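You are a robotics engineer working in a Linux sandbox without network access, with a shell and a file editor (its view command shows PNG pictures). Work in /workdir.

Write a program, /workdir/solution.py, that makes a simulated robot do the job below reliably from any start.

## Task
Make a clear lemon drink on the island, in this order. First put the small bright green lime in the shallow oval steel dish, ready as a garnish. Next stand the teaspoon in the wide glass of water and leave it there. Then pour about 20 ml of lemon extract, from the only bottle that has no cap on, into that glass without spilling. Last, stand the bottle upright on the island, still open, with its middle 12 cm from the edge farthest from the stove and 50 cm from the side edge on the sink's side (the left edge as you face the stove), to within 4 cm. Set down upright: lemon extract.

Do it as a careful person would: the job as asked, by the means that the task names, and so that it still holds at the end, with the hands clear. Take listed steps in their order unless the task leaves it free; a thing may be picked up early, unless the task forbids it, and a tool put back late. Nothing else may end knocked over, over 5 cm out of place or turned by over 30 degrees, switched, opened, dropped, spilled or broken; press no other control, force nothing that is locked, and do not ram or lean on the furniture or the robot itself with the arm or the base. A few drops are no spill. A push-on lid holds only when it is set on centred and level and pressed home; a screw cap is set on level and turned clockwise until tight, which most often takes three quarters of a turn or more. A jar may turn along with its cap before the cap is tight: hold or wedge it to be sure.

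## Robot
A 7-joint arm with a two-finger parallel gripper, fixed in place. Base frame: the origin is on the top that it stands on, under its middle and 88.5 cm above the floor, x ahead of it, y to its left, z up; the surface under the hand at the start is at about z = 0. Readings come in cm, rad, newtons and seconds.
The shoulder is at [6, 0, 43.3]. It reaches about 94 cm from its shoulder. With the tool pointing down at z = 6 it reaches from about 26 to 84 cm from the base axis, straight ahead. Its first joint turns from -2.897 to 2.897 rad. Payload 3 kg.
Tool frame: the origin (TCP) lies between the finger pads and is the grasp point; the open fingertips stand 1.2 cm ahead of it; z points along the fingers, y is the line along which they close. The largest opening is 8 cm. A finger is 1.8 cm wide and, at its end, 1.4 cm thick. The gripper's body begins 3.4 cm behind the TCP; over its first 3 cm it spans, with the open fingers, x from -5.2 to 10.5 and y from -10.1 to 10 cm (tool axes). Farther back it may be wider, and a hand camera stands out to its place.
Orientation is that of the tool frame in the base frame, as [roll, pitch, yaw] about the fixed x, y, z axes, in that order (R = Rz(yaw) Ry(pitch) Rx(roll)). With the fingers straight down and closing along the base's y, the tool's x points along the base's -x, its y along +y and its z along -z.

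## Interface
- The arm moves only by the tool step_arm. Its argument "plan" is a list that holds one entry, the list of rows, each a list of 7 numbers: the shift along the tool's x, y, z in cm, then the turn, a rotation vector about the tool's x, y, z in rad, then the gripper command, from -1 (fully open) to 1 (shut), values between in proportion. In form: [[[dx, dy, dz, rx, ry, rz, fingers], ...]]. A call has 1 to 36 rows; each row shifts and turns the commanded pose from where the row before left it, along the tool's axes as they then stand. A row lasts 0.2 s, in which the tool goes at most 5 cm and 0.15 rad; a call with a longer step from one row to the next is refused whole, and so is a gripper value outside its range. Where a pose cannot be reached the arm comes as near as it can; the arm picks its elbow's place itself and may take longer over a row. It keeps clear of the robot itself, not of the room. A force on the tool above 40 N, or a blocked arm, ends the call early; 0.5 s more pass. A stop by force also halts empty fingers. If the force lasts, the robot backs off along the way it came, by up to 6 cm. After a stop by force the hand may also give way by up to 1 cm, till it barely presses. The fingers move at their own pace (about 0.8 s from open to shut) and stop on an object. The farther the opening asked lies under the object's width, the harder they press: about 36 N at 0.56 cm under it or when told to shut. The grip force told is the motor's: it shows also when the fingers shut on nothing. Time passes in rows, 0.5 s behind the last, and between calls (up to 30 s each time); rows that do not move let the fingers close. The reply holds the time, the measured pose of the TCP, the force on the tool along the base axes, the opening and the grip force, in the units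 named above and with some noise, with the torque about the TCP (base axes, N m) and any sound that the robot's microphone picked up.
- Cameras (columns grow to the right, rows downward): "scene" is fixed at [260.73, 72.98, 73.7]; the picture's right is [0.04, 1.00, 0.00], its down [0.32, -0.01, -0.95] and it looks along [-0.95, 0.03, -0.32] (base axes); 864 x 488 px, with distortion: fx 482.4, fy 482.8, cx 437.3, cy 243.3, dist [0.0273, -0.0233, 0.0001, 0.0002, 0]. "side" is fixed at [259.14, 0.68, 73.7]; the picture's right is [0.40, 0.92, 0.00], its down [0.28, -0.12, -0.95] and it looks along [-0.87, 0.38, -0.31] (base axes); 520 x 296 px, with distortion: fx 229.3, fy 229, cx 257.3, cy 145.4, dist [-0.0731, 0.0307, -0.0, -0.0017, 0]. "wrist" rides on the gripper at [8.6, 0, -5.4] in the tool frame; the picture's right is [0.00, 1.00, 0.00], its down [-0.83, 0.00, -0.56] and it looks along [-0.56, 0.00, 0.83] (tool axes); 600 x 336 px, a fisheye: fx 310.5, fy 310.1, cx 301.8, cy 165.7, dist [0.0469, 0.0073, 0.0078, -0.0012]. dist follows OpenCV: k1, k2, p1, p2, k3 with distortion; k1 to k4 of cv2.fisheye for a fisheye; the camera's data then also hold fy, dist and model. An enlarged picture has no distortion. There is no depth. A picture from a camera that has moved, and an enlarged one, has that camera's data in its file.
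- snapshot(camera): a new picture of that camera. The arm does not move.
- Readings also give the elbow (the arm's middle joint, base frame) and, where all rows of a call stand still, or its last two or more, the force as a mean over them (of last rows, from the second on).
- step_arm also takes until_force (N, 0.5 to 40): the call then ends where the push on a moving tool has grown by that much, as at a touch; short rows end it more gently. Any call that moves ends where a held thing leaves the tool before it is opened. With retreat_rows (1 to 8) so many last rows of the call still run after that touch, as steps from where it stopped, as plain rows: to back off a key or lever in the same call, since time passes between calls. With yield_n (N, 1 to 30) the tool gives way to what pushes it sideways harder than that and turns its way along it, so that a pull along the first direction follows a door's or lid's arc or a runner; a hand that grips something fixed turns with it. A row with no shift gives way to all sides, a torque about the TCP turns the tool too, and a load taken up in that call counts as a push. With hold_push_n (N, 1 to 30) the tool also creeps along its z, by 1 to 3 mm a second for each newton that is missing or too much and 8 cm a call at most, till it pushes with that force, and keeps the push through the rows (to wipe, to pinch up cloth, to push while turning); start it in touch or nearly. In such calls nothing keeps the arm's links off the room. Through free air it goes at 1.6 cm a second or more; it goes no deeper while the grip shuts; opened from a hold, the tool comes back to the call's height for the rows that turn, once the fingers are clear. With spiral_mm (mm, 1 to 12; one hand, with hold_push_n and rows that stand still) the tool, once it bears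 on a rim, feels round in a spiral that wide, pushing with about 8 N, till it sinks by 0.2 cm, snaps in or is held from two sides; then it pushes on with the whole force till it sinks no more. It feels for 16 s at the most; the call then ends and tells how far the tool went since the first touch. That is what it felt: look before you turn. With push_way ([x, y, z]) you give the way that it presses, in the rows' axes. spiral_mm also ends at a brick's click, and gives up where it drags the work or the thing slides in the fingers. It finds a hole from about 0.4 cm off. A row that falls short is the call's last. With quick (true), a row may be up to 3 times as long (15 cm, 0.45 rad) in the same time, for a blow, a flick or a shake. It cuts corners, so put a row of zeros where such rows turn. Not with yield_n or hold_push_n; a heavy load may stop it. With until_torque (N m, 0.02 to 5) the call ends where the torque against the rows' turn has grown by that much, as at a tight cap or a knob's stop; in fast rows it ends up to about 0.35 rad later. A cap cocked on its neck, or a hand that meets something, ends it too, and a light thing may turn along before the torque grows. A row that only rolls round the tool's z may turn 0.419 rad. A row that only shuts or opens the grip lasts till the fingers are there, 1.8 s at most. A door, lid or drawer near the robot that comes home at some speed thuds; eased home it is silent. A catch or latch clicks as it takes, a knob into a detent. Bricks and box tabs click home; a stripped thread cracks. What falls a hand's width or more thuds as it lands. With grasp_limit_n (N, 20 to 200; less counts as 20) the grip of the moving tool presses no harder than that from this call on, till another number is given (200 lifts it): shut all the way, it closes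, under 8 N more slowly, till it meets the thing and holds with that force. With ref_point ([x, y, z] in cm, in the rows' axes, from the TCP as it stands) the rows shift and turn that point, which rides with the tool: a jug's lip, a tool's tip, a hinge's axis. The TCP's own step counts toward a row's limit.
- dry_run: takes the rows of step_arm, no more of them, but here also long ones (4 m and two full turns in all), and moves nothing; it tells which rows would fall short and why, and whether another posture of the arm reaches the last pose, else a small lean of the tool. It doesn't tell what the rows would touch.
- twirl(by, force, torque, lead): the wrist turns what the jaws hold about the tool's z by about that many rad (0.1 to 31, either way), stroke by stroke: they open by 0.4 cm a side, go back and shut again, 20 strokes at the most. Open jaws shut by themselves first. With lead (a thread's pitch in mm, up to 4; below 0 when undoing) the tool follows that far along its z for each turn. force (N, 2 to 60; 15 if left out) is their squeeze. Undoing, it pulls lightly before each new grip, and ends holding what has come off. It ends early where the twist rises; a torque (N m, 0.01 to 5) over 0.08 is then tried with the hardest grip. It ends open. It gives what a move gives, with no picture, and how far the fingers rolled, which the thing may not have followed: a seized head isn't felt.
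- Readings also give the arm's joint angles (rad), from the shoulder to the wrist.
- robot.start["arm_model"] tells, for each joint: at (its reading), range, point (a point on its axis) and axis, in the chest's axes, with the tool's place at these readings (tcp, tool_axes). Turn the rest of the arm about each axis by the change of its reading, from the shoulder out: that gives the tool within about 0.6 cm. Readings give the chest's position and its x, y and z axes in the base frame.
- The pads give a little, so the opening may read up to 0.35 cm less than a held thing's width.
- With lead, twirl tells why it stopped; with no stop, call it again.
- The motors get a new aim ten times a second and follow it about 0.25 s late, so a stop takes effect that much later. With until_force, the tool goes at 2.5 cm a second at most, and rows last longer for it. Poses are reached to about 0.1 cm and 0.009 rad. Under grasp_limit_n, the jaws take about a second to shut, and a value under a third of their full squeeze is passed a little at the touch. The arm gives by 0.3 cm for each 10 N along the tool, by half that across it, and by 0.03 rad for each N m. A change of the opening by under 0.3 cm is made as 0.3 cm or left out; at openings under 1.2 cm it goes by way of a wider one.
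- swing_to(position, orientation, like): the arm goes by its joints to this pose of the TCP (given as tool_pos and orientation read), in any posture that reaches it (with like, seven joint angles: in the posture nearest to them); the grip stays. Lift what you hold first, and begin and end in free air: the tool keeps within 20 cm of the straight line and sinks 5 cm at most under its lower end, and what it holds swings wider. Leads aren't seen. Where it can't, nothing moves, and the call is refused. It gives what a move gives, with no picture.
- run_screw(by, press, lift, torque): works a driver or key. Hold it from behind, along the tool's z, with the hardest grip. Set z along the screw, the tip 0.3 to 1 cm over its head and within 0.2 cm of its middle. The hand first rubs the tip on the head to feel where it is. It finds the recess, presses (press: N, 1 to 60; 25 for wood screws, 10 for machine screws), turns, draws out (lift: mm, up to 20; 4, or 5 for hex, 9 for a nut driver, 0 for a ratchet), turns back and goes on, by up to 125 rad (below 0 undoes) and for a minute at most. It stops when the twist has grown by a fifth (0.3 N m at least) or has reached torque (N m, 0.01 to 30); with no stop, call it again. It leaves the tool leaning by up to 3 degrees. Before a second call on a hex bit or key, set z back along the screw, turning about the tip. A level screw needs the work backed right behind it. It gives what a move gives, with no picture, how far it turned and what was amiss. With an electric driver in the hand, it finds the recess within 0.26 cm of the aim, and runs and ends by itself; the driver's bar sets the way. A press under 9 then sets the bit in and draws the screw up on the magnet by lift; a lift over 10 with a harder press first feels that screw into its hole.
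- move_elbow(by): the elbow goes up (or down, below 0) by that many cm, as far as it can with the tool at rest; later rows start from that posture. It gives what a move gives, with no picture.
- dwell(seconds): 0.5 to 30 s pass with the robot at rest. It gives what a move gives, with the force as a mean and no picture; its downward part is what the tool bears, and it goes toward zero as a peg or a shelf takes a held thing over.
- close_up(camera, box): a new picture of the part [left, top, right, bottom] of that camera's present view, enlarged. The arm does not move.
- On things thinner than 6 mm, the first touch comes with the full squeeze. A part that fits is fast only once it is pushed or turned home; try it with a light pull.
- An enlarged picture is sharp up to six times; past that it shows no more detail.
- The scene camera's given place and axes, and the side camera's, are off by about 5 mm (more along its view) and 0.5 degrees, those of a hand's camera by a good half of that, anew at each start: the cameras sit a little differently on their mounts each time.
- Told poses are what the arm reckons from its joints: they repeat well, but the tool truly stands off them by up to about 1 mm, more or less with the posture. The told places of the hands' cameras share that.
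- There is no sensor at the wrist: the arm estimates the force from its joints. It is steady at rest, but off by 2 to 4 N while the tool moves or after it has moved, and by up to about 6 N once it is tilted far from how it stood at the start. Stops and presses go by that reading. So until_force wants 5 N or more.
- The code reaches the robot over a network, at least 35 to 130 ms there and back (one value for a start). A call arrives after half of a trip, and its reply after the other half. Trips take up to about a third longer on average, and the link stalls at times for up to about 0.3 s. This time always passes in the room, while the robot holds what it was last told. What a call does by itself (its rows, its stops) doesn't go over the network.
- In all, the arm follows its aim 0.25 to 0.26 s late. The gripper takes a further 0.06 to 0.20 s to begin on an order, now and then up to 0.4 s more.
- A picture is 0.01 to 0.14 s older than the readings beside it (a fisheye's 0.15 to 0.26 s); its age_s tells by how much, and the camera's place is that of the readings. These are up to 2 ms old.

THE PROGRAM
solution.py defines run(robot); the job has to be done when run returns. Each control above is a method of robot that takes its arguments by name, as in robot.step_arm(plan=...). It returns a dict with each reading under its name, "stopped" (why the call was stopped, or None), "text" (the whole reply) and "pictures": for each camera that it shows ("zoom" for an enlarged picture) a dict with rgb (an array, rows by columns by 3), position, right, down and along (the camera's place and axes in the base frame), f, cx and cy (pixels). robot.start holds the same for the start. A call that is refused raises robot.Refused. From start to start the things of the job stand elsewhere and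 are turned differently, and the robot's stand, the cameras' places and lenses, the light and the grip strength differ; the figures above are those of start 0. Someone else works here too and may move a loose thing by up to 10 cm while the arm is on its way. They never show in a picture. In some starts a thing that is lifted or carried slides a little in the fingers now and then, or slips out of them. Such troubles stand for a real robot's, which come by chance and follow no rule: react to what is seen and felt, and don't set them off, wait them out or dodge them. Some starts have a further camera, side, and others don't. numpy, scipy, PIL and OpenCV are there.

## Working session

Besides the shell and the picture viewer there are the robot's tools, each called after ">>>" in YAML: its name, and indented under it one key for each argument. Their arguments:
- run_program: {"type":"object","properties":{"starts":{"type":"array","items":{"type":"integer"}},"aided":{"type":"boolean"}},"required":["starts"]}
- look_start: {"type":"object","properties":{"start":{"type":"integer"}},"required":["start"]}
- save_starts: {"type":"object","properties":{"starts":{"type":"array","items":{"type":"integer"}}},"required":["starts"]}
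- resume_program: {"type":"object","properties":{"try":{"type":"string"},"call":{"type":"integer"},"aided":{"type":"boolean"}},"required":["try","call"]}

Start 0 reads:
clock: 0.0
tool_pos: [32.57, -36.39, 34.38]
orientation: [3.14, -0.002, 3.14]
ft_force: [0.0, 0.0, 0.0]
torque: [0.0, 0.0, 0.0]
opening: 8.01
gripper_force: 0.0
joint angles: [-0.934, -0.166, -0.007, 2.505, -0.002, 0.805, -0.937]
elbow: [7.72, -2.4, 75.79]
chest position: [-0.03, 0.01, 43.3]
chest axes: [[1.0, 0.0, 0.0], [0.0, 1.0, 0.0], [0.0, 0.0, 1.0]]
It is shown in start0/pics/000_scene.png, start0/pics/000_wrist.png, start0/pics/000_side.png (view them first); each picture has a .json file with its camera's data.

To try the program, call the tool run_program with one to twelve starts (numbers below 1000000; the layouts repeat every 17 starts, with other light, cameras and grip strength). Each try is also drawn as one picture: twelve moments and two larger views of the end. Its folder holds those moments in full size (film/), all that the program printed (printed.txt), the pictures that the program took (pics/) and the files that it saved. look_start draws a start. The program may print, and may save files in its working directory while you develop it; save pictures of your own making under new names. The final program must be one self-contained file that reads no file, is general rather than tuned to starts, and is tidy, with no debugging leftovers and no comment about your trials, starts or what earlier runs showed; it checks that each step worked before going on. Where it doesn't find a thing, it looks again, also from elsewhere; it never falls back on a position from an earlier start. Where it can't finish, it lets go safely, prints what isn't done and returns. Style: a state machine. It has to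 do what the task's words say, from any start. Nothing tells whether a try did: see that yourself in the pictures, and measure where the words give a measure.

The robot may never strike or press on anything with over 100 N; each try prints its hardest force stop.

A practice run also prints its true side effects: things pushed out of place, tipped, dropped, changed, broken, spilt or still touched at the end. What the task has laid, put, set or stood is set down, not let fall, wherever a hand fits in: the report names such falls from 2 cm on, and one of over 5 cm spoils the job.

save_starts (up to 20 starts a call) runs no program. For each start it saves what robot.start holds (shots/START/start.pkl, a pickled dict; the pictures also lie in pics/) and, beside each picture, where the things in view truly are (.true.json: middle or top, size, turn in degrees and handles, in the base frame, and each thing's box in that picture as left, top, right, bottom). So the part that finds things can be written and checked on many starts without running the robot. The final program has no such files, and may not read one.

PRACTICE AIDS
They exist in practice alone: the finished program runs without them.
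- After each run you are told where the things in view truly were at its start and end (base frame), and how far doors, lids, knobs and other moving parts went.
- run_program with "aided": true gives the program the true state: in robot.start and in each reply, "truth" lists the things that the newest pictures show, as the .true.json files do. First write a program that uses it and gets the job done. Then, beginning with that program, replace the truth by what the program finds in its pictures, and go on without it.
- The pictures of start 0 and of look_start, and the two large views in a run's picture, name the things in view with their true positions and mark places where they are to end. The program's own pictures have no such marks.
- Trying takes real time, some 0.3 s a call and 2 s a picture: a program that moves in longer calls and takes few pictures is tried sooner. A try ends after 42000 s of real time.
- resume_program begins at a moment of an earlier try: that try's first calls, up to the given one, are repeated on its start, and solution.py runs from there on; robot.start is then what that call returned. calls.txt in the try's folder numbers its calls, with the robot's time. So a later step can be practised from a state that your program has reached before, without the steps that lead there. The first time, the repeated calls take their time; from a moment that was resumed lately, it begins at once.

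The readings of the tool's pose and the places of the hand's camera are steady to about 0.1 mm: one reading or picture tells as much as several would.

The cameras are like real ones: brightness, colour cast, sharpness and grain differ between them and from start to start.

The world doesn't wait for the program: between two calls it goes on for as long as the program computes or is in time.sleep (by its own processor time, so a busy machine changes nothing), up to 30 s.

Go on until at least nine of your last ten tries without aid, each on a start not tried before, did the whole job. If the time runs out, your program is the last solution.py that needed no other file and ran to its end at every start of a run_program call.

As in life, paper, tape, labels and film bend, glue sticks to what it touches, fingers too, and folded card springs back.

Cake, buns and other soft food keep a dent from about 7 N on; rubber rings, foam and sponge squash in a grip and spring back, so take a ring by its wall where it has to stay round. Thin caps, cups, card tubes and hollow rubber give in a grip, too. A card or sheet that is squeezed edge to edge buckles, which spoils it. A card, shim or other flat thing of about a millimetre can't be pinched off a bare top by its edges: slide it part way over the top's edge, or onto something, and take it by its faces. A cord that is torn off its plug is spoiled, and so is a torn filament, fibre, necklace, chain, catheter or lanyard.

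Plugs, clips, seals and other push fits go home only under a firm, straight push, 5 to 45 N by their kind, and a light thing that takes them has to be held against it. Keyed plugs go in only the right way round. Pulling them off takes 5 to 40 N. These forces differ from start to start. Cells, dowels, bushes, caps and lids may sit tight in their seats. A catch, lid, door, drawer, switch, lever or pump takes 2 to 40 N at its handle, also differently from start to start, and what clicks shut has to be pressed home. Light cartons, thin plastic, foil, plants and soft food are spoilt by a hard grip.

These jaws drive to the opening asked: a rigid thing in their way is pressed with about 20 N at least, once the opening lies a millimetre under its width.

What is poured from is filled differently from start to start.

```bash
cd /workdir; ls -laR . | head -50; cat start0/pics/*.json; nproc; python3 -V; pip list 2>/dev/null
```

```text
.:
total 16
drwxr-xr-x  4 agent agent 4096 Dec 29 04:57 .
drwxr-xr-x 22 root  root  4096 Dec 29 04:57 ..
drwxr-xr-x  2 agent agent 4096 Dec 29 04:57 pics
drwxr-xr-x  3 agent agent 4096 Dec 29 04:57 start0

./pics:
total 8
drwxr-xr-x 2 agent agent 4096 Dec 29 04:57 .
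drwxr-xr-x 4 agent agent 4096 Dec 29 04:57 ..

./start0:
total 12
drwxr-xr-x 3 agent agent 4096 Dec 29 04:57 .
drwxr-xr-x 4 agent agent 4096 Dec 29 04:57 ..
drwxr-xr-x 2 agent agent 4096 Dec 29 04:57 pics

./start0/pics:
total 1112
drwxr-xr-x 2 agent agent   4096 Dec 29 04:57 .
drwxr-xr-x 3 agent agent   4096 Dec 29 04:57 ..
-rw-r--r-- 1 agent agent    270 Jan  1  1970 000_scene.json
-rw-r--r-- 1 agent agent 605292 Jan  1  1970 000_scene.png
-rw-r--r-- 1 agent agent    269 Jan  1  1970 000_side.json
-rw-r--r-- 1 agent agent 242943 Jan  1  1970 000_side.png
-rw-r--r-- 1 agent agent    269 Jan  1  1970 000_wrist.json
-rw-r--r-- 1 agent agent 262798 Jan  1  1970 000_wrist.png
{"position": [260.73, 72.98, 73.7], "right": [0.0366, 0.9993, 0.0], "down": [0.3188, -0.0117, -0.9478], "along": [-0.9471, 0.0346, -0.319], "f": 482.4, "cx": 437.3, "cy": 243.3, "fy": 482.8, "dist": [0.0273, -0.0233, 0.0001, 0.0002, 0], "model": "radial", "age_s": 0.03}{"position": [259.14, 0.68, 73.7], "right": [0.4034, 0.915, 0.0], "down": [0.2817, -0.1242, -0.9514], "along": [-0.8706, 0.3838, -0.3078], "f": 229.3, "cx": 257.3, "cy": 145.4, "fy": 229.0, "dist": [-0.0731, 0.0307, -0.0, -0.0017, 0], "model": "radial", "age_s": 0.021}{"position": [24.05, -36.43, 39.85], "right": [0.0017, 1.0, 0.0022], "down": [0.8274, -0.0027, 0.5616], "along": [0.5616, 0.0009, -0.8274], "f": 310.5, "cx": 301.8, "cy": 165.7, "fy": 310.1, "dist": [0.0469, 0.0073, 0.0078, -0.0012], "model": "fisheye", "age_s": 0.169}2
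Python 3.13.15
```

View /workdir/start0/pics/000_scene.png

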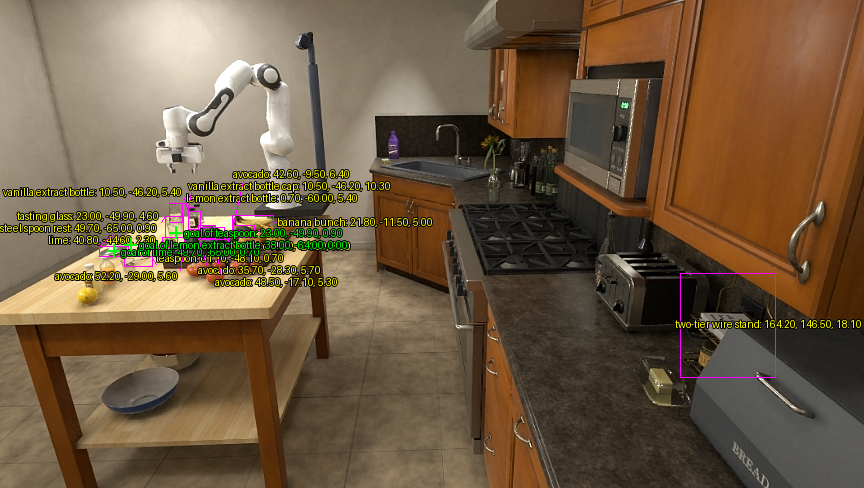

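View /workdir/start0/pics/000_wrist.png

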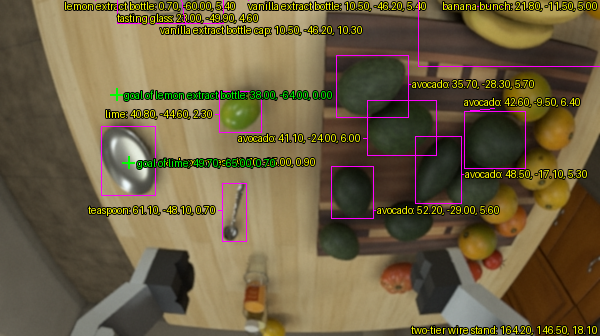

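View /workdir/start0/pics/000_side.png

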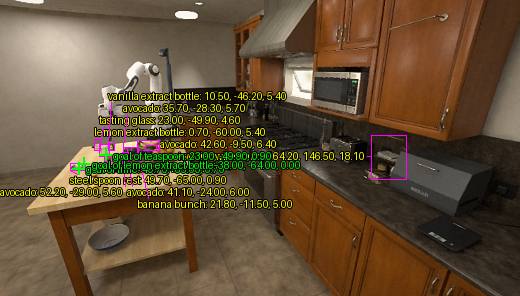

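>>> save_starts:
  starts: [0,1,2,3,4,5,6,7,8,9,10,11,12,13,14,15,16]

```text
shots/0: start.pkl, pics/000_scene.true.json, pics/000_wrist.true.json, pics/000_side.true.json
shots/1: start.pkl, pics/000_scene.true.json, pics/000_wrist.true.json, pics/000_side.true.json
shots/2: start.pkl, pics/000_scene.true.json, pics/000_wrist.true.json, pics/000_side.true.json
shots/3: start.pkl, pics/000_scene.true.json, pics/000_wrist.true.json, pics/000_side.true.json
shots/4: start.pkl, pics/000_scene.true.json, pics/000_wrist.true.json, pics/000_side.true.json
shots/5: start.pkl, pics/000_scene.true.json, pics/000_wrist.true.json, pics/000_side.true.json
shots/6: start.pkl, pics/000_scene.true.json, pics/000_wrist.true.json, pics/000_side.true.json
shots/7: start.pkl, pics/000_scene.true.json, pics/000_wrist.true.json, pics/000_side.true.json
shots/8: start.pkl, pics/000_scene.true.json, pics/000_wrist.true.json, pics/000_side.true.json
shots/9: start.pkl, pics/000_scene.true.json, pics/000_wrist.true.json, pics/000_side.true.json
shots/10: start.pkl, pics/000_scene.true.json, pics/000_wrist.true.json, pics/000_side.true.json
shots/11: start.pkl, pics/000_scene.true.json, pics/000_wrist.true.json, pics/000_side.true.json
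shots/12: start.pkl, pics/000_scene.true.json, pics/000_wrist.true.json, pics/000_side.true.json
shots/13: start.pkl, pics/000_scene.true.json, pics/000_wrist.true.json, pics/000_side.true.json
shots/14: start.pkl, pics/000_scene.true.json, pics/000_wrist.true.json, pics/000_side.true.json
shots/15: start.pkl, pics/000_scene.true.json, pics/000_wrist.true.json, pics/000_side.true.json
shots/16: start.pkl, pics/000_scene.true.json, pics/000_wrist.true.json, pics/000_side.true.json
```

```bash
cd /workdir; ls -R shots/0; cat shots/0/pics/*true.json; python3 -c "
import pickle
d=pickle.load(open('shots/0/start.pkl','rb'))
for k,v in d.items():
    if k=='pictures':
        for c,p in v.items(): print(c,{a:(b.shape if hasattr(b,'shape') and b.ndim>1 else b) for a,b in p.items()})
    else: print(k,v)
"; python3 -c "
import numpy, scipy, cv2, PIL
print(numpy.__version__, scipy.__version__, cv2.__version__, PIL.__version__)"; python3 -c "import torch"; python3 -c "import sklearn"; python3 -c "import matplotlib"; free -g; which gcc g++ cc
```

```text
shots/0:
pics
start.pkl

shots/0/pics:
000_scene.json
000_scene.png
000_scene.true.json
000_side.json
000_side.png
000_side.true.json
000_wrist.json
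000_wrist.png
000_wrist.true.json
{"time_s": 0.0, "things": [{"name": "lime", "centre": [40.8, -44.6, 2.3], "size": [5.9, 4.8, 4.6], "yaw": -50.0, "tilt": 0, "foot_top_z": [0.0, 4.6], "box": [162, 237, 177, 247]}, {"name": "steel spoon rest", "centre": [49.7, -65.0, 0.9], "size": [13.4, 9.1, 1.8], "yaw": -180.0, "tilt": 0, "foot_top_z": [0.0, 1.8], "box": [99, 246, 128, 256]}, {"name": "teaspoon", "centre": [61.1, -48.1, 0.7], "size": [14.0, 2.9, 1.4], "yaw": -18.0, "tilt": 0, "foot_top_z": [0.0, 1.4], "handles": [[59.2, -47.5, 0.7]], "box": [124, 256, 152, 266]}, {"name": "glass", "top": [23.0, -49.9, 0.9], "size": [4.6, 4.6], "yaw": -145.0}, {"name": "two-tier wire stand", "centre": [164.2, 146.5, 18.1], "size": [20.3, 14.7, 27.2], "yaw": 0.0, "tilt": 0, "foot_top_z": [4.5, 31.7], "box": [680, 273, 775, 377]}, {"name": "lemon extract bottle", "centre": [0.7, -60.0, 5.4], "size": [4.8, 4.8, 10.7], "yaw": 75.0, "tilt": 0, "foot_top_z": [0.0, 10.7], "box": [169, 203, 182, 222]}, {"name": "tasting glass", "centre": [23.0, -49.9, 4.6], "size": [7.8, 7.6, 9.2], "yaw": -145.0, "tilt": 0, "foot_top_z": [0.0, 9.2], "box": [165, 216, 183, 237]}, {"name": "island top", "top": [48.1, -27.5, 0.0], "size": [116.0, 92.0], "yaw": 0.0}, {"name": "avocado", "centre": [35.7, -28.3, 5.7], "size": [10.2, 10.7, 5.7], "yaw": 0.0, "tilt": 0, "foot_top_z": [2.8, 8.5], "box": [198, 225, 215, 238]}, {"name": "avocado", "centre": [41.1, -24.0, 6.0], "size": [9.0, 10.2, 6.5], "yaw": 0.0, "tilt": 0, "foot_top_z": [2.8, 9.3], "box": [202, 227, 224, 239]}, {"name": "vanilla extract bottle cap", "centre": [10.5, -46.2, 10.3], "size": [2.8, 2.8, 1.4], "yaw": -3.0, "tilt": 0, "foot_top_z": [9.6, 11.0], "box": [188, 207, 195, 211]}, {"name": "avocado", "centre": [52.2, -29.0, 5.6], "size": [10.3, 8.3, 5.6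], "yaw": 0.0, "tilt": 0, "foot_top_z": [2.8, 8.4], "box": [184, 235, 199, 248]}, {"name": "avocado", "centre": [48.5, -17.1, 5.3], "size": [12.1, 7.7, 5.1], "yaw": 0.0, "tilt": 0, "foot_top_z": [2.8, 7.9], "box": [215, 233, 228, 246]}, {"name": "vanilla extract bottle", "centre": [10.5, -46.2, 5.4], "size": [4.8, 4.8, 10.7], "yaw": -3.0, "tilt": 0, "foot_top_z": [0.0, 10.7], "box": [188, 211, 200, 229]}, {"name": "avocado", "centre": [42.6, -9.5, 6.4], "size": [8.6, 9.9, 7.2], "yaw": 0.0, "tilt": 0, "foot_top_z": [2.8, 10.0], "box": [233, 225, 254, 237]}, {"name": "banana bunch", "centre": [21.8, -11.5, 5.0], "size": [15.8, 19.5, 10.1], "yaw": 0.0, "tilt": 3, "foot_top_z": [-0.5, 10.5], "box": [232, 215, 273, 230]}]}{"time_s": 0.0, "things": [{"name": "lime", "centre": [40.8, -44.6, 2.3], "size": [5.9, 4.8, 4.6], "yaw": -50.0, "tilt": 0, "foot_top_z": [0.0, 4.6], "box": [104, 156, 112, 161]}, {"name": "steel spoon rest", "centre": [49.7, -65.0, 0.9], "size": [13.4, 9.1, 1.8], "yaw": -180.0, "tilt": 0, "foot_top_z": [0.0, 1.8], "box": [70, 163, 85, 170]}, {"name": "teaspoon", "centre": [61.1, -48.1, 0.7], "size": [14.0, 2.9, 1.4], "yaw": -18.0, "tilt": 0, "foot_top_z": [0.0, 1.4], "handles": [[59.2, -47.5, 0.7]]}, {"name": "glass", "top": [23.0, -49.9, 0.9], "size": [4.6, 4.6], "yaw": -145.0}, {"name": "two-tier wire stand", "centre": [164.2, 146.5, 18.1], "size": [20.3, 14.7, 27.2], "yaw": 0.0, "tilt": 0, "foot_top_z": [4.5, 31.7], "box": [371, 135, 406, 179]}, {"name": "lemon extract bottle", "centre": [0.7, -60.0, 5.4], "size": [4.8, 4.8, 10.7], "yaw": 75.0, "tilt": 0, "foot_top_z": [0.0, 10.7], "box": [94, 139, 100, 150]}, {"name": "tasting glass", "centre": [23.0, -49.9, 4.6], "size": [7.8, 7.6, 9.2], "yaw": -145.0, "tilt": 0, "foot_top_z": [0.0, 9.2], "box": [99, 144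, 109, 156]}, {"name": "island top", "top": [48.1, -27.5, 0.0], "size": [116.0, 92.0], "yaw": 0.0}, {"name": "avocado", "centre": [35.7, -28.3, 5.7], "size": [10.2, 10.7, 5.7], "yaw": 0.0, "tilt": 0, "foot_top_z": [2.8, 8.5], "box": [123, 147, 131, 153]}, {"name": "avocado", "centre": [41.1, -24.0, 6.0], "size": [9.0, 10.2, 6.5], "yaw": 0.0, "tilt": 0, "foot_top_z": [2.8, 9.3], "box": [127, 147, 138, 155]}, {"name": "vanilla extract bottle cap", "centre": [10.5, -46.2, 10.3], "size": [2.8, 2.8, 1.4], "yaw": -3.0, "tilt": 0, "foot_top_z": [9.6, 11.0]}, {"name": "avocado", "centre": [52.2, -29.0, 5.6], "size": [10.3, 8.3, 5.6], "yaw": 0.0, "tilt": 0, "foot_top_z": [2.8, 8.4], "box": [122, 152, 130, 159]}, {"name": "avocado", "centre": [48.5, -17.1, 5.3], "size": [12.1, 7.7, 5.1], "yaw": 0.0, "tilt": 0, "foot_top_z": [2.8, 7.9]}, {"name": "vanilla extract bottle", "centre": [10.5, -46.2, 5.4], "size": [4.8, 4.8, 10.7], "yaw": -3.0, "tilt": 0, "foot_top_z": [0.0, 10.7], "box": [108, 143, 114, 150]}, {"name": "avocado", "centre": [42.6, -9.5, 6.4], "size": [8.6, 9.9, 7.2], "yaw": 0.0, "tilt": 0, "foot_top_z": [2.8, 10.0], "box": [145, 145, 156, 150]}, {"name": "banana bunch", "centre": [21.8, -11.5, 5.0], "size": [15.8, 19.5, 10.1], "yaw": 0.0, "tilt": 3, "foot_top_z": [-0.5, 10.5], "box": [137, 140, 159, 150]}]}{"time_s": 0.0, "things": [{"name": "lime", "centre": [40.8, -44.6, 2.3], "size": [5.9, 4.8, 4.6], "yaw": -50.0, "tilt": 0, "foot_top_z": [0.0, 4.6], "box": [219, 91, 261, 132]}, {"name": "steel spoon rest", "centre": [49.7, -65.0, 0.9], "size": [13.4, 9.1, 1.8], "yaw": -180.0, "tilt": 0, "foot_top_z": [0.0, 1.8], "box": [101, 126, 155, 195]}, {"name": "teaspoon", "centre": [61.1, -48.1, 0.7], "size": [14.0, 2.9, 1.4], "yaw": -18.0, "tilt": 0, "foot_top_z": [0.0, 1.4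], "handles": [[59.2, -47.5, 0.7]], "box": [222, 183, 246, 241]}, {"name": "glass", "top": [23.0, -49.9, 0.9], "size": [4.6, 4.6], "yaw": -145.0}, {"name": "two-tier wire stand", "centre": [164.2, 146.5, 18.1], "size": [20.3, 14.7, 27.2], "yaw": 0.0, "tilt": 0, "foot_top_z": [4.5, 31.7], "box": [612, 314, 663, 373]}, {"name": "lemon extract bottle", "centre": [0.7, -60.0, 5.4], "size": [4.8, 4.8, 10.7], "yaw": 75.0, "tilt": 0, "foot_top_z": [0.0, 10.7], "box": [64, -192, 126, -152]}, {"name": "tasting glass", "centre": [23.0, -49.9, 4.6], "size": [7.8, 7.6, 9.2], "yaw": -145.0, "tilt": 0, "foot_top_z": [0.0, 9.2], "box": [117, -72, 223, 23]}, {"name": "island top", "top": [48.1, -27.5, 0.0], "size": [116.0, 92.0], "yaw": 0.0}, {"name": "avocado", "centre": [35.7, -28.3, 5.7], "size": [10.2, 10.7, 5.7], "yaw": 0.0, "tilt": 0, "foot_top_z": [2.8, 8.5], "box": [336, 55, 408, 117]}, {"name": "avocado", "centre": [41.1, -24.0, 6.0], "size": [9.0, 10.2, 6.5], "yaw": 0.0, "tilt": 0, "foot_top_z": [2.8, 9.3], "box": [367, 100, 436, 155]}, {"name": "vanilla extract bottle cap", "centre": [10.5, -46.2, 10.3], "size": [2.8, 2.8, 1.4], "yaw": -3.0, "tilt": 0, "foot_top_z": [9.6, 11.0], "box": [160, -185, 211, -140]}, {"name": "avocado", "centre": [52.2, -29.0, 5.6], "size": [10.3, 8.3, 5.6], "yaw": 0.0, "tilt": 0, "foot_top_z": [2.8, 8.4], "box": [331, 166, 373, 218]}, {"name": "avocado", "centre": [48.5, -17.1, 5.3], "size": [12.1, 7.7, 5.1], "yaw": 0.0, "tilt": 0, "foot_top_z": [2.8, 7.9], "box": [415, 136, 461, 203]}, {"name": "vanilla extract bottle", "centre": [10.5, -46.2, 5.4], "size": [4.8, 4.8, 10.7], "yaw": -3.0, "tilt": 0, "foot_top_z": [0.0, 10.7], "box": [159, -180, 244, -102]}, {"name": "avocado", "centre": [42.6, -9.5, 6.4], "size": [8.6, 9.9, 7.2], "yaw": 0.0, "tilt":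 0, "foot_top_z": [2.8, 10.0], "box": [464, 111, 525, 168]}, {"name": "banana bunch", "centre": [21.8, -11.5, 5.0], "size": [15.8, 19.5, 10.1], "yaw": 0.0, "tilt": 3, "foot_top_z": [-0.5, 10.5], "box": [418, -102, 602, 66]}]}stopped None
text clock: 0.0
tool_pos: [32.57, -36.39, 34.38]
orientation: [3.14, -0.002, 3.14]
ft_force: [0.0, 0.0, 0.0]
torque: [0.0, 0.0, 0.0]
opening: 8.01
gripper_force: 0.0
joint angles: [-0.934, -0.166, -0.007, 2.505, -0.002, 0.805, -0.937]
elbow: [7.72, -2.4, 75.79]
chest position: [-0.03, 0.01, 43.3]
chest axes: [[1.0, 0.0, 0.0], [0.0, 1.0, 0.0], [0.0, 0.0, 1.0]]
clock 0.0
tool_pos [32.57, -36.39, 34.38]
orientation [3.14, -0.002, 3.14]
ft_force [0.0, 0.0, 0.0]
torque [0.0, 0.0, 0.0]
opening 8.01
gripper_force 0.0
joint angles [-0.934, -0.166, -0.007, 2.505, -0.002, 0.805, -0.937]
elbow [7.72, -2.4, 75.79]
chest position [-0.03, 0.01, 43.3]
chest axes [[1.0, 0.0, 0.0], [0.0, 1.0, 0.0], [0.0, 0.0, 1.0]]
scene {'position': array([260.73,  72.98,  73.7 ]), 'right': array([0.0366, 0.9993, 0.    ]), 'down': array([ 0.3188, -0.0117, -0.9478]), 'along': array([-0.9471,  0.0346, -0.319 ]), 'f': 482.4, 'cx': 437.3, 'cy': 243.3, 'fy': 482.8, 'dist': array([ 0.0273, -0.0233,  0.0001,  0.0002,  0.    ]), 'model': 'radial', 'age_s': 0.03, 'rgb': (488, 864, 3)}
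wrist {'position': array([ 24.05, -36.43,  39.85]), 'right': array([0.0017, 1.    , 0.0022]), 'down': array([ 0.8274, -0.0027,  0.5616]), 'along': array([ 0.5616,  0.0009, -0.8274]), 'f': 310.5, 'cx': 301.8, 'cy': 165.7, 'fy': 310.1, 'dist': array([ 0.0469,  0.0073,  0.0078, -0.0012]), 'model': 'fisheye', 'age_s': 0.169, 'rgb': (336, 600, 3)}
side {'position': array([259.14,   0.68,  73.7 ]), 'right': array([0.4034, 0.915 , 0.    ]), 'down': array([ 0.2817, -0.1242, -0.9514]), 'along': array([-0.8706,  0.3838, -0.3078]), 'f': 229.3, 'cx': 257.3, 'cy': 145.4, 'fy': 229.0, 'dist': array([-0.0731,  0.0307, -0.    , -0.0017,  0.    ]), 'model': 'radial', 'age_s': 0.021, 'rgb': (296, 520, 3)}
arm_model {'at': [-0.93288, -0.16511, -0.00716, 2.50402, -0.00175, 0.80442, -0.93742], 'range': [[-2.86234, 2.86234], [-1.72788, 1.72788], [-2.86234, 2.86234], [0.10472, 3.03687], [-2.86234, 2.86234], [-0.57596, 3.12414], [-3.64774, 2.07694]], 'point': [[6.0, 0.0, 0.0], [6.0, 0.0, 0.0], [2.91, 4.17, 31.17], [7.71, -2.4, 32.53], [27.39, -29.32, 11.78], [27.39, -29.32, 11.78], [32.58, -36.4, 1.07]], 'axis': [[0.0, 0.0, 1.0], [0.8034, 0.5955, 0.0], [-0.0979, 0.132, 0.9864], [0.8076, 0.5898, 0.0012], [0.4248, -0.5803, -0.6948], [0.8069, 0.5907, 0.0], [-0.0011, 0.0014, -1.0]], 'slides': [False, False, False, False, False, False, False], 'tcp': [32.57, -36.39, -8.93], 'tool_axes': [[-1.0, 0.0015, 0.0011], [0.0015, 1.0, 0.0014], [-0.0011, 0.0014, -1.0]]}
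2.3.5 1.16.1 4.12.0 12.3.0
               total        used        free      shared  buff/cache   available
Mem:               3           0           3           0           0           3
Swap:              0           0           0Traceback (most recent call last):
  File "<string>", line 1, in <module>
    import torch
ModuleNotFoundError: No module named 'torch'
Traceback (most recent call last):
  File "<string>", line 1, in <module>
    import sklearn
ModuleNotFoundError: No module named 'sklearn'
Traceback (most recent call last):
  File "<string>", line 1, in <module>
    import matplotlib
ModuleNotFoundError: No module named 'matplotlib'
which: no gcc in (/usr/local/sbin:/usr/local/bin:/usr/sbin:/usr/bin:/sbin:/bin)
which: no g++ in (/usr/local/sbin:/usr/local/bin:/usr/sbin:/usr/bin:/sbin:/bin)
which: no cc in (/usr/local/sbin:/usr/local/bin:/usr/sbin:/usr/bin:/sbin:/bin)
```

```bash
cd /workdir; cat > tab.py <<'E'
import pickle, json, glob, numpy as np, sys
S=[int(a) for a in sys.argv[1:]] or range(17)
for s in S:
    d=pickle.load(open(f'shots/{s}/start.pkl','rb'))
    print('=====',s,d['tool_pos'],d['orientation'],d['joint angles'],list(d['pictures']), d['pictures']['scene']['position'], d['pictures']['scene']['f'], d['pictures']['wrist']['f'],d['pictures']['wrist']['rgb'].shape)
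    seen={}
    for f in glob.glob(f'shots/{s}/pics/*.true.json'):
        for t in json.load(open(f))['things']:
            seen[(t['name'],tuple(t.get('centre',t.get('top'))))]=t
    for (n,c),t in sorted(seen.items()):
        if n in('avocado','two-tier wire stand','glass'): continue
        print('   ',n,c,t['size'],t['yaw'],t.get('handles',''))
E
python3 tab.py
```

```text
===== 0 [32.57, -36.39, 34.38] [3.14, -0.002, 3.14] [-0.934, -0.166, -0.007, 2.505, -0.002, 0.805, -0.937] ['scene', 'wrist', 'side'] [260.73  72.98  73.7 ] 482.4 310.5 (336, 600, 3)
    banana bunch (21.8, -11.5, 5.0) [15.8, 19.5, 10.1] 0.0 
    island top (48.1, -27.5, 0.0) [116.0, 92.0] 0.0 
    lemon extract bottle (0.7, -60.0, 5.4) [4.8, 4.8, 10.7] 75.0 
    lime (40.8, -44.6, 2.3) [5.9, 4.8, 4.6] -50.0 
    steel spoon rest (49.7, -65.0, 0.9) [13.4, 9.1, 1.8] -180.0 
    tasting glass (23.0, -49.9, 4.6) [7.8, 7.6, 9.2] -145.0 
    teaspoon (61.1, -48.1, 0.7) [14.0, 2.9, 1.4] -18.0 [[59.2, -47.5, 0.7]]
    vanilla extract bottle (10.5, -46.2, 5.4) [4.8, 4.8, 10.7] -3.0 
    vanilla extract bottle cap (10.5, -46.2, 10.3) [2.8, 2.8, 1.4] -3.0 
===== 1 [3.44, -38.77, 32.76] [-3.142, 0.0, 3.141] [-1.634, -0.323, -0.002, 2.712, -0.002, 0.752, -1.635] ['scene', 'wrist', 'side'] [  55.07 -135.93   67.96] 560.2 310.5 (336, 600, 3)
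    lemon extract bottle (1.0, -60.8, 5.4) [4.8, 4.8, 10.7] 121.0 
    lemon extract bottle cap (-5.0, -55.0, 0.7) [2.8, 2.8, 1.4] 0.0 
    lime (41.4, -44.1, 2.3) [5.9, 4.8, 4.6] 167.0 
    mint extract bottle (2.5, -37.0, 5.4) [4.8, 4.8, 10.7] 6.0 
    mint extract bottle cap (2.5, -37.0, 10.3) [2.8, 2.8, 1.4] 6.0 
    steel spoon rest (71.1, -53.1, 0.9) [13.4, 9.1, 1.8] 96.0 
    tasting glass (13.6, -46.3, 4.6) [7.8, 7.6, 9.2] -89.0 
    teaspoon (51.1, -44.7, 0.7) [14.0, 2.9, 1.4] -113.0 [[51.9, -42.9, 0.7]]
    vanilla extract bottle (10.5, -36.2, 5.4) [4.8, 4.8, 10.7] -3.0 
    vanilla extract bottle cap (10.5, -36.2, 10.3) [2.8, 2.8, 1.4] -3.0 
===== 2 [43.3, -4.74, 34.64] [-3.138, -0.002, -3.14] [-0.12, -0.403, -0.005, 2.728, -0.009, 0.819, -0.12] ['scene', 'wrist', 'side'] [ -61.43 -150.28  119.96] 594.8 310.5 (336, 600, 3)
    island top (48.1, -7.5, 0.0) [116.0, 92.0] 0.0 
    lemon extract bottle (1.4, -40.1, 5.4) [4.8, 4.8, 10.7] -47.0 
    lime (31.6, -46.3, 2.3) [5.9, 4.8, 4.6] 164.0 
    orange (35.8, 13.8, 6.0) [8.6, 8.6, 6.3] 0.0 
    steel spoon rest (75.8, -48.6, 0.9) [13.4, 9.1, 1.8] 28.0 
    tasting glass (26.2, -37.9, 4.6) [7.8, 7.6, 9.2] -89.0 
    teaspoon (47.3, -20.1, 0.7) [14.0, 2.9, 1.4] -158.0 [[49.1, -19.4, 0.7]]
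===== 3 [-6.37, -42.46, 36.12] [3.14, 0.0, -3.141] [-1.836, -0.22, -0.019, 2.51, -0.005, 0.853, -1.85] ['scene', 'wrist', 'side'] [240.77 -44.91  67.45] 425.6 310.5 (336, 600, 3)
    lemon extract bottle (1.4, -57.5, 5.4) [4.8, 4.8, 10.7] 119.0 
    lemon extract bottle cap (-5.0, -55.0, 0.7) [2.8, 2.8, 1.4] 0.0 
    lime (11.7, -44.1, 2.3) [5.9, 4.8, 4.6] -119.0 
    mint extract bottle (2.5, -37.0, 5.4) [4.8, 4.8, 10.7] 6.0 
    mint extract bottle cap (2.5, -37.0, 10.3) [2.8, 2.8, 1.4] 6.0 
    steel spoon rest (69.9, -55.2, 0.9) [13.4, 9.1, 1.8] 43.0 
    tasting glass (12.1, -60.6, 4.6) [7.8, 7.6, 9.2] 159.0 
    teaspoon (62.4, -30.4, 0.7) [14.0, 2.9, 1.4] -41.0 [[60.9, -29.1, 0.7]]
    vanilla extract bottle (10.5, -36.2, 5.4) [4.8, 4.8, 10.7] -3.0 
    vanilla extract bottle cap (10.5, -36.2, 10.3) [2.8, 2.8, 1.4] -3.0 
===== 4 [29.0, -41.55, 36.17] [-3.141, 0.0, -3.14] [-1.056, -0.126, -0.009, 2.409, -0.002, 0.859, -1.065] ['scene', 'wrist', 'side'] [  -0.56 -120.59   64.15] 447.6 310.5 (336, 600, 3)
    island top (48.1, -17.5, 0.0) [116.0, 92.0] 0.0 
    lemon extract bottle (1.7, -46.3, 5.4) [4.8, 4.8, 10.7] -38.0 
    lime (17.7, -32.2, 2.3) [5.9, 4.8, 4.6] 14.0 
    mint extract bottle (2.5, -37.0, 5.4) [4.8, 4.8, 10.7] 6.0 
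    mint extract bottle cap (2.5, -37.0, 10.3) [2.8, 2.8, 1.4] 6.0 
    steel spoon rest (73.9, -52.7, 0.9) [13.4, 9.1, 1.8] -118.0 
    tasting glass (19.4, -57.6, 4.6) [7.8, 7.6, 9.2] 129.0 
    teaspoon (47.4, -35.9, 0.7) [14.0, 2.9, 1.4] 0.0 [[45.5, -35.9, 0.7]]
    vanilla extract bottle (10.5, -36.2, 5.4) [4.8, 4.8, 10.7] -3.0 
    vanilla extract bottle cap (10.5, -36.2, 10.3) [2.8, 2.8, 1.4] -3.0 
===== 5 [23.68, -37.38, 36.9] [3.141, 0.0, 3.142] [-1.121, -0.323, -0.007, 2.59, -0.003, 0.876, -1.126] ['scene', 'wrist', 'side'] [-94.37  -2.2   78.05] 576.1 310.5 (336, 600, 3)
    island top (48.1, -7.5, 0.0) [116.0, 92.0] 0.0 
    lemon extract bottle (5.6, -49.5, 5.4) [4.8, 4.8, 10.7] 93.0 
    lime (17.6, -16.6, 2.3) [5.9, 4.8, 4.6] -9.0 
    mint extract bottle (2.5, -27.0, 5.4) [4.8, 4.8, 10.7] 6.0 
    mint extract bottle cap (2.5, -27.0, 10.3) [2.8, 2.8, 1.4] 6.0 
    steel spoon rest (80.6, -40.4, 0.9) [13.4, 9.1, 1.8] 42.0 
    tasting glass (17.3, -41.8, 4.6) [7.8, 7.6, 9.2] -142.0 
    teaspoon (46.9, -36.7, 0.7) [14.0, 2.9, 1.4] -173.0 [[48.8, -36.4, 0.7]]
    vanilla extract bottle (10.5, -26.2, 5.4) [4.8, 4.8, 10.7] -3.0 
    vanilla extract bottle cap (10.5, -26.2, 10.3) [2.8, 2.8, 1.4] -3.0 
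===== 6 [11.32, -43.68, 33.82] [3.142, 0.0, -3.14] [-1.433, -0.187, -0.016, 2.545, -0.005, 0.784, -1.447] ['scene', 'wrist', 'side'] [ 159.62 -113.14   50.24] 440.1 310.5 (336, 600, 3)
    island top (48.1, -7.5, 0.0) [116.0, 92.0] 0.0 
    lemon extract bottle (2.9, -46.9, 5.4) [4.8, 4.8, 10.7] 84.0 
    lemon extract bottle cap (-5.0, -45.0, 0.7) [2.8, 2.8, 1.4] 0.0 
    lime (36.6, -49.6, 2.3) [5.9, 4.8, 4.6] -21.0 
    mint extract bottle (2.5, -27.0, 5.4) [4.8, 4.8, 10.7] 6.0 
    mint extract bottle cap (2.5, -27.0, 10.3) [2.8, 2.8, 1.4] 6.0 
    steel spoon rest (75.3, -44.8, 0.9) [13.4, 9.1, 1.8] -132.0 
    tasting glass (17.6, -40.3, 4.6) [7.8, 7.6, 9.2] -98.0 
    teaspoon (48.4, -27.9, 0.7) [14.0, 2.9, 1.4] -129.0 [[49.6, -26.4, 0.7]]
    vanilla extract bottle (10.5, -26.2, 5.4) [4.8, 4.8, 10.7] -3.0 
    vanilla extract bottle cap (10.5, -26.2, 10.3) [2.8, 2.8, 1.4] -3.0 
===== 7 [31.7, -45.47, 35.86] [3.142, 0.0, 3.141] [-1.056, 0.012, -0.002, 2.251, 0.0, 0.876, -1.058] ['scene', 'wrist', 'side'] [ 181.1  -115.54   71.36] 435.1 310.5 (336, 600, 3)
    island top (48.1, -27.5, 0.0) [116.0, 92.0] 0.0 
    lemon extract bottle (7.4, -65.0, 5.4) [4.8, 4.8, 10.7] -42.0 
    lime (32.2, -51.5, 2.3) [5.9, 4.8, 4.6] -175.0 
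    mint extract bottle (2.5, -47.0, 5.4) [4.8, 4.8, 10.7] 6.0 
    mint extract bottle cap (2.5, -47.0, 10.3) [2.8, 2.8, 1.4] 6.0 
    steel spoon rest (53.2, -62.4, 0.9) [13.4, 9.1, 1.8] 131.0 
    tasting glass (23.9, -67.9, 4.6) [7.8, 7.6, 9.2] -130.0 
    teaspoon (52.2, -47.4, 0.7) [14.0, 2.9, 1.4] -157.0 [[54.0, -46.6, 0.7]]
    vanilla extract bottle (10.5, -46.2, 5.4) [4.8, 4.8, 10.7] -3.0 
    vanilla extract bottle cap (10.5, -46.2, 10.3) [2.8, 2.8, 1.4] -3.0 
===== 8 [44.0, -20.33, 33.33] [-3.142, -0.002, 3.142] [0.358, -0.304, -0.86, 2.566, -0.321, 0.806, -0.251] ['scene', 'wrist', 'side'] [  33.61 -141.15   49.9 ] 649.9 310.5 (336, 600, 3)
    island top (48.1, -22.5, 0.0) [116.0, 92.0] 0.0 
    lemon extract bottle (-0.3, -51.2, 5.4) [4.8, 4.8, 10.7] -5.0 
    lime (15.5, -27.4, 2.3) [5.9, 4.8, 4.6] -44.0 
    steel spoon rest (57.4, -52.4, 0.9) [13.4, 9.1, 1.8] 0.0 
    tasting glass (26.9, -53.9, 4.6) [7.8, 7.6, 9.2] -29.0 
    teaspoon (49.7, -39.2, 0.7) [14.0, 2.9, 1.4] 113.0 [[50.5, -41.0, 0.7]]
===== 9 [38.78, -29.05, 33.16] [-3.141, 0.0, 3.14] [-0.721, -0.18, -0.005, 2.557, -0.002, 0.764, -0.721] ['scene', 'wrist', 'side'] [-102.25   16.43   74.85] 484.5 310.5 (336, 600, 3)
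    island top (48.1, -27.5, 0.0) [116.0, 92.0] 0.0 
    lemon extract bottle (3.5, -72.4, 5.4) [4.8, 4.8, 10.7] 164.0 
    lime (28.5, -38.4, 2.3) [5.9, 4.8, 4.6] -97.0 
    orange (35.8, -6.2, 6.0) [8.6, 8.6, 6.3] 0.0 
    steel spoon rest (62.0, -58.3, 0.9) [13.4, 9.1, 1.8] 94.0 
    tasting glass (28.3, -67.8, 4.6) [7.8, 7.6, 9.2] 126.0 
    teaspoon (43.6, -57.2, 0.7) [14.0, 2.9, 1.4] 99.0 [[43.9, -59.1, 0.7]]
===== 10 [-9.41, -46.66, 34.47] [-3.14, -0.002, -3.14] [-1.871, -0.052, -0.019, 2.374, -0.003, 0.819, -1.888] ['scene', 'wrist', 'side'] [  11.92 -136.29   45.66] 596.8 310.5 (336, 600, 3)
    lemon extract bottle (5.6, -66.6, 5.4) [4.8, 4.8, 10.7] -71.0 
    lemon extract bottle cap (-5.0, -65.0, 0.7) [2.8, 2.8, 1.4] 0.0 
    lime (21.3, -28.3, 2.3) [5.9, 4.8, 4.6] -12.0 
    mint extract bottle (2.5, -47.0, 5.4) [4.8, 4.8, 10.7] 6.0 
    mint extract bottle cap (2.5, -47.0, 10.3) [2.8, 2.8, 1.4] 6.0 
    steel spoon rest (58.6, -52.7, 0.9) [13.4, 9.1, 1.8] 66.0 
    tasting glass (26.3, -57.3, 4.6) [7.8, 7.6, 9.2] 58.0 
    teaspoon (46.5, -44.4, 0.7) [14.0, 2.9, 1.4] -105.0 [[47.0, -42.5, 0.7]]
    vanilla extract bottle (10.5, -46.2, 5.4) [4.8, 4.8, 10.7] -3.0 
    vanilla extract bottle cap (10.5, -46.2, 10.3) [2.8, 2.8, 1.4] -3.0 
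===== 11 [18.33, -36.17, 40.63] [3.141, 0.0, 3.14] [-1.216, -0.482, -0.024, 2.623, -0.014, 1.0, -1.229] ['scene', 'wrist', 'side'] [ 109.83 -142.45   51.37] 469.6 310.5 (336, 600, 3)
    island top (48.1, -22.5, 0.0) [116.0, 92.0] 0.0 
    lemon extract bottle (6.5, -51.2, 5.4) [4.8, 4.8, 10.7] 73.0 
    lime (43.2, -37.9, 2.3) [5.9, 4.8, 4.6] -46.0 
    mint extract bottle (2.5, -42.0, 5.4) [4.8, 4.8, 10.7] 6.0 
    mint extract bottle cap (2.5, -42.0, 10.3) [2.8, 2.8, 1.4] 6.0 
    steel spoon rest (62.8, -54.3, 0.9) [13.4, 9.1, 1.8] 10.0 
    tasting glass (18.9, -45.8, 4.6) [7.8, 7.6, 9.2] -79.0 
    teaspoon (56.4, -38.8, 0.7) [14.0, 2.9, 1.4] 72.0 [[55.8, -40.6, 0.7]]
    vanilla extract bottle (10.5, -41.2, 5.4) [4.8, 4.8, 10.7] -3.0 
    vanilla extract bottle cap (10.5, -41.2, 10.3) [2.8, 2.8, 1.4] -3.0 
===== 12 [20.72, -44.68, 33.52] [-3.142, 0.0, -3.141] [-1.253, -0.094, 0.0, 2.449, 0.0, 0.787, -1.253] ['scene', 'wrist', 'side'] [ -27.36 -142.86   51.57] 649.9 310.5 (336, 600, 3)
    island top (48.1, -7.5, 0.0) [116.0, 92.0] 0.0 
    lemon extract bottle (7.7, -42.2, 5.4) [4.8, 4.8, 10.7] -84.0 
    lemon extract bottle cap (-5.0, -45.0, 0.7) [2.8, 2.8, 1.4] 0.0 
    lime (21.4, -22.7, 2.3) [5.9, 4.8, 4.6] -95.0 
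    mint extract bottle (2.5, -27.0, 5.4) [4.8, 4.8, 10.7] 6.0 
    mint extract bottle cap (2.5, -27.0, 10.3) [2.8, 2.8, 1.4] 6.0 
    steel spoon rest (72.2, -51.4, 0.9) [13.4, 9.1, 1.8] -171.0 
    tasting glass (26.1, -45.4, 4.6) [7.8, 7.6, 9.2] 134.0 
    teaspoon (67.6, -34.6, 0.7) [14.0, 2.9, 1.4] 167.0 [[69.5, -35.0, 0.7]]
    vanilla extract bottle (10.5, -26.2, 5.4) [4.8, 4.8, 10.7] -3.0 
    vanilla extract bottle cap (10.5, -26.2, 10.3) [2.8, 2.8, 1.4] -3.0 
===== 13 [44.31, -19.77, 38.28] [-3.142, 0.0, 3.141] [0.068, -0.335, -0.534, 2.513, -0.209, 0.93, -0.314] ['scene', 'wrist', 'side'] [   9.01 -135.03   49.45] 550.6 310.5 (336, 600, 3)
    island top (48.1, -27.5, 0.0) [116.0, 92.0] 0.0 
    lemon extract bottle (7.7, -72.7, 5.4) [4.8, 4.8, 10.7] -119.0 
    lime (15.8, -60.7, 2.3) [5.9, 4.8, 4.6] 96.0 
    orange (35.8, -6.2, 6.0) [8.6, 8.6, 6.3] 0.0 
    steel spoon rest (54.5, -65.1, 0.9) [13.4, 9.1, 1.8] 128.0 
    tasting glass (29.4, -67.2, 4.6) [7.8, 7.6, 9.2] 86.0 
    teaspoon (78.8, -32.5, 0.7) [14.0, 2.9, 1.4] -32.0 [[77.2, -31.5, 0.7]]
===== 14 [37.61, -28.21, 36.98] [-3.141, 0.0, 3.142] [-0.728, -0.291, -0.002, 2.559, 0.0, 0.876, -0.728] ['scene', 'wrist', 'side'] [   0.63 -124.33   73.02] 424.7 310.5 (336, 600, 3)
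    island top (48.1, -22.5, 0.0) [116.0, 92.0] 0.0 
    lemon extract bottle (0.8, -66.5, 5.4) [4.8, 4.8, 10.7] 45.0 
    lime (31.9, -47.1, 2.3) [5.9, 4.8, 4.6] -136.0 
    steel spoon rest (67.7, -56.3, 0.9) [13.4, 9.1, 1.8] 99.0 
    tasting glass (28.1, -57.8, 4.6) [7.8, 7.6, 9.2] 105.0 
    teaspoon (49.8, -42.8, 0.7) [14.0, 2.9, 1.4] -58.0 [[48.8, -41.2, 0.7]]
    vanilla extract bottle cap (10.5, -41.2, 10.3) [2.8, 2.8, 1.4] -3.0 
===== 15 [51.95, -6.79, 42.14] [-3.142, 0.002, 3.141] [-0.094, -0.237, -0.051, 2.36, -0.014, 1.016, -0.136] ['scene', 'wrist', 'side'] [236.51 -52.75  75.88] 436.2 310.5 (336, 600, 3)
    island top (48.1, -22.5, 0.0) [116.0, 92.0] 0.0 
    lemon extract bottle (4.5, -53.3, 5.4) [4.8, 4.8, 10.7] -150.0 
    lime (30.9, -40.4, 2.3) [5.9, 4.8, 4.6] 159.0 
    orange (47.6, 6.1, 5.9) [9.6, 9.6, 6.3] 0.0 
    orange (54.4, 0.9, 6.0) [8.0, 7.9, 6.5] 0.0 
    orange (58.8, 5.8, 5.7) [6.2, 6.2, 5.9] 0.0 
    orange (63.4, 0.5, 6.1) [9.6, 9.5, 6.7] 0.0 
    steel spoon rest (44.7, -44.1, 0.9) [13.4, 9.1, 1.8] -133.0 
    tasting glass (27.3, -53.4, 4.6) [7.8, 7.6, 9.2] 54.0 
    teaspoon (80.6, -26.0, 0.7) [14.0, 2.9, 1.4] 33.0 [[79.0, -27.1, 0.7]]
===== 16 [8.03, -38.02, 33.59] [-3.142, 0.0, 3.141] [-1.501, -0.367, -0.017, 2.728, -0.009, 0.78, -1.51] ['scene', 'wrist', 'side'] [ 182.32 -139.16   62.32] 539.4 310.5 (336, 600, 3)
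    lemon extract bottle (2.5, -50.2, 5.4) [4.8, 4.8, 10.7] -53.0 
    lemon extract bottle cap (-5.0, -45.0, 0.7) [2.8, 2.8, 1.4] 0.0 
    lime (31.5, -48.8, 2.3) [5.9, 4.8, 4.6] -89.0 
    mint extract bottle (2.5, -27.0, 5.4) [4.8, 4.8, 10.7] 6.0 
    mint extract bottle cap (2.5, -27.0, 10.3) [2.8, 2.8, 1.4] 6.0 
    steel spoon rest (75.5, -44.8, 0.9) [13.4, 9.1, 1.8] 113.0 
    tasting glass (15.2, -41.1, 4.6) [7.8, 7.6, 9.2] 77.0 
    teaspoon (52.1, -23.3, 0.7) [14.0, 2.9, 1.4] -175.0 [[54.0, -23.1, 0.7]]
    vanilla extract bottle (10.5, -26.2, 5.4) [4.8, 4.8, 10.7] -3.0 
    vanilla extract bottle cap (10.5, -26.2, 10.3) [2.8, 2.8, 1.4] -3.0 
```

```bash
cd /workdir; mkdir -p v; python3 -c "
import pickle,numpy as np,cv2
ims=[];im2=[]
for s in range(17):
    d=pickle.load(open(f'shots/{s}/start.pkl','rb'))
    a=cv2.resize(d['pictures']['wrist']['rgb'],(600,336)).copy(); cv2.putText(a,str(s),(5,25),0,0.8,(255,0,255),2); ims.append(a)
    a=cv2.resize(d['pictures']['scene']['rgb'],(600,336)).copy(); cv2.putText(a,str(s),(5,25),0,0.8,(255,0,255),2); im2.append(a)
for n,l in (('w',ims),('s',im2)):
    l.append(l[0]*0)
    for k in range(2):
        m=np.vstack([np.hstack(l[9*k+3*i:9*k+3*i+3]) for i in range(3)])
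        cv2.imwrite(f'v/{n}{k}.png',m[...,::-1])
"
```

```text
(no output)
```

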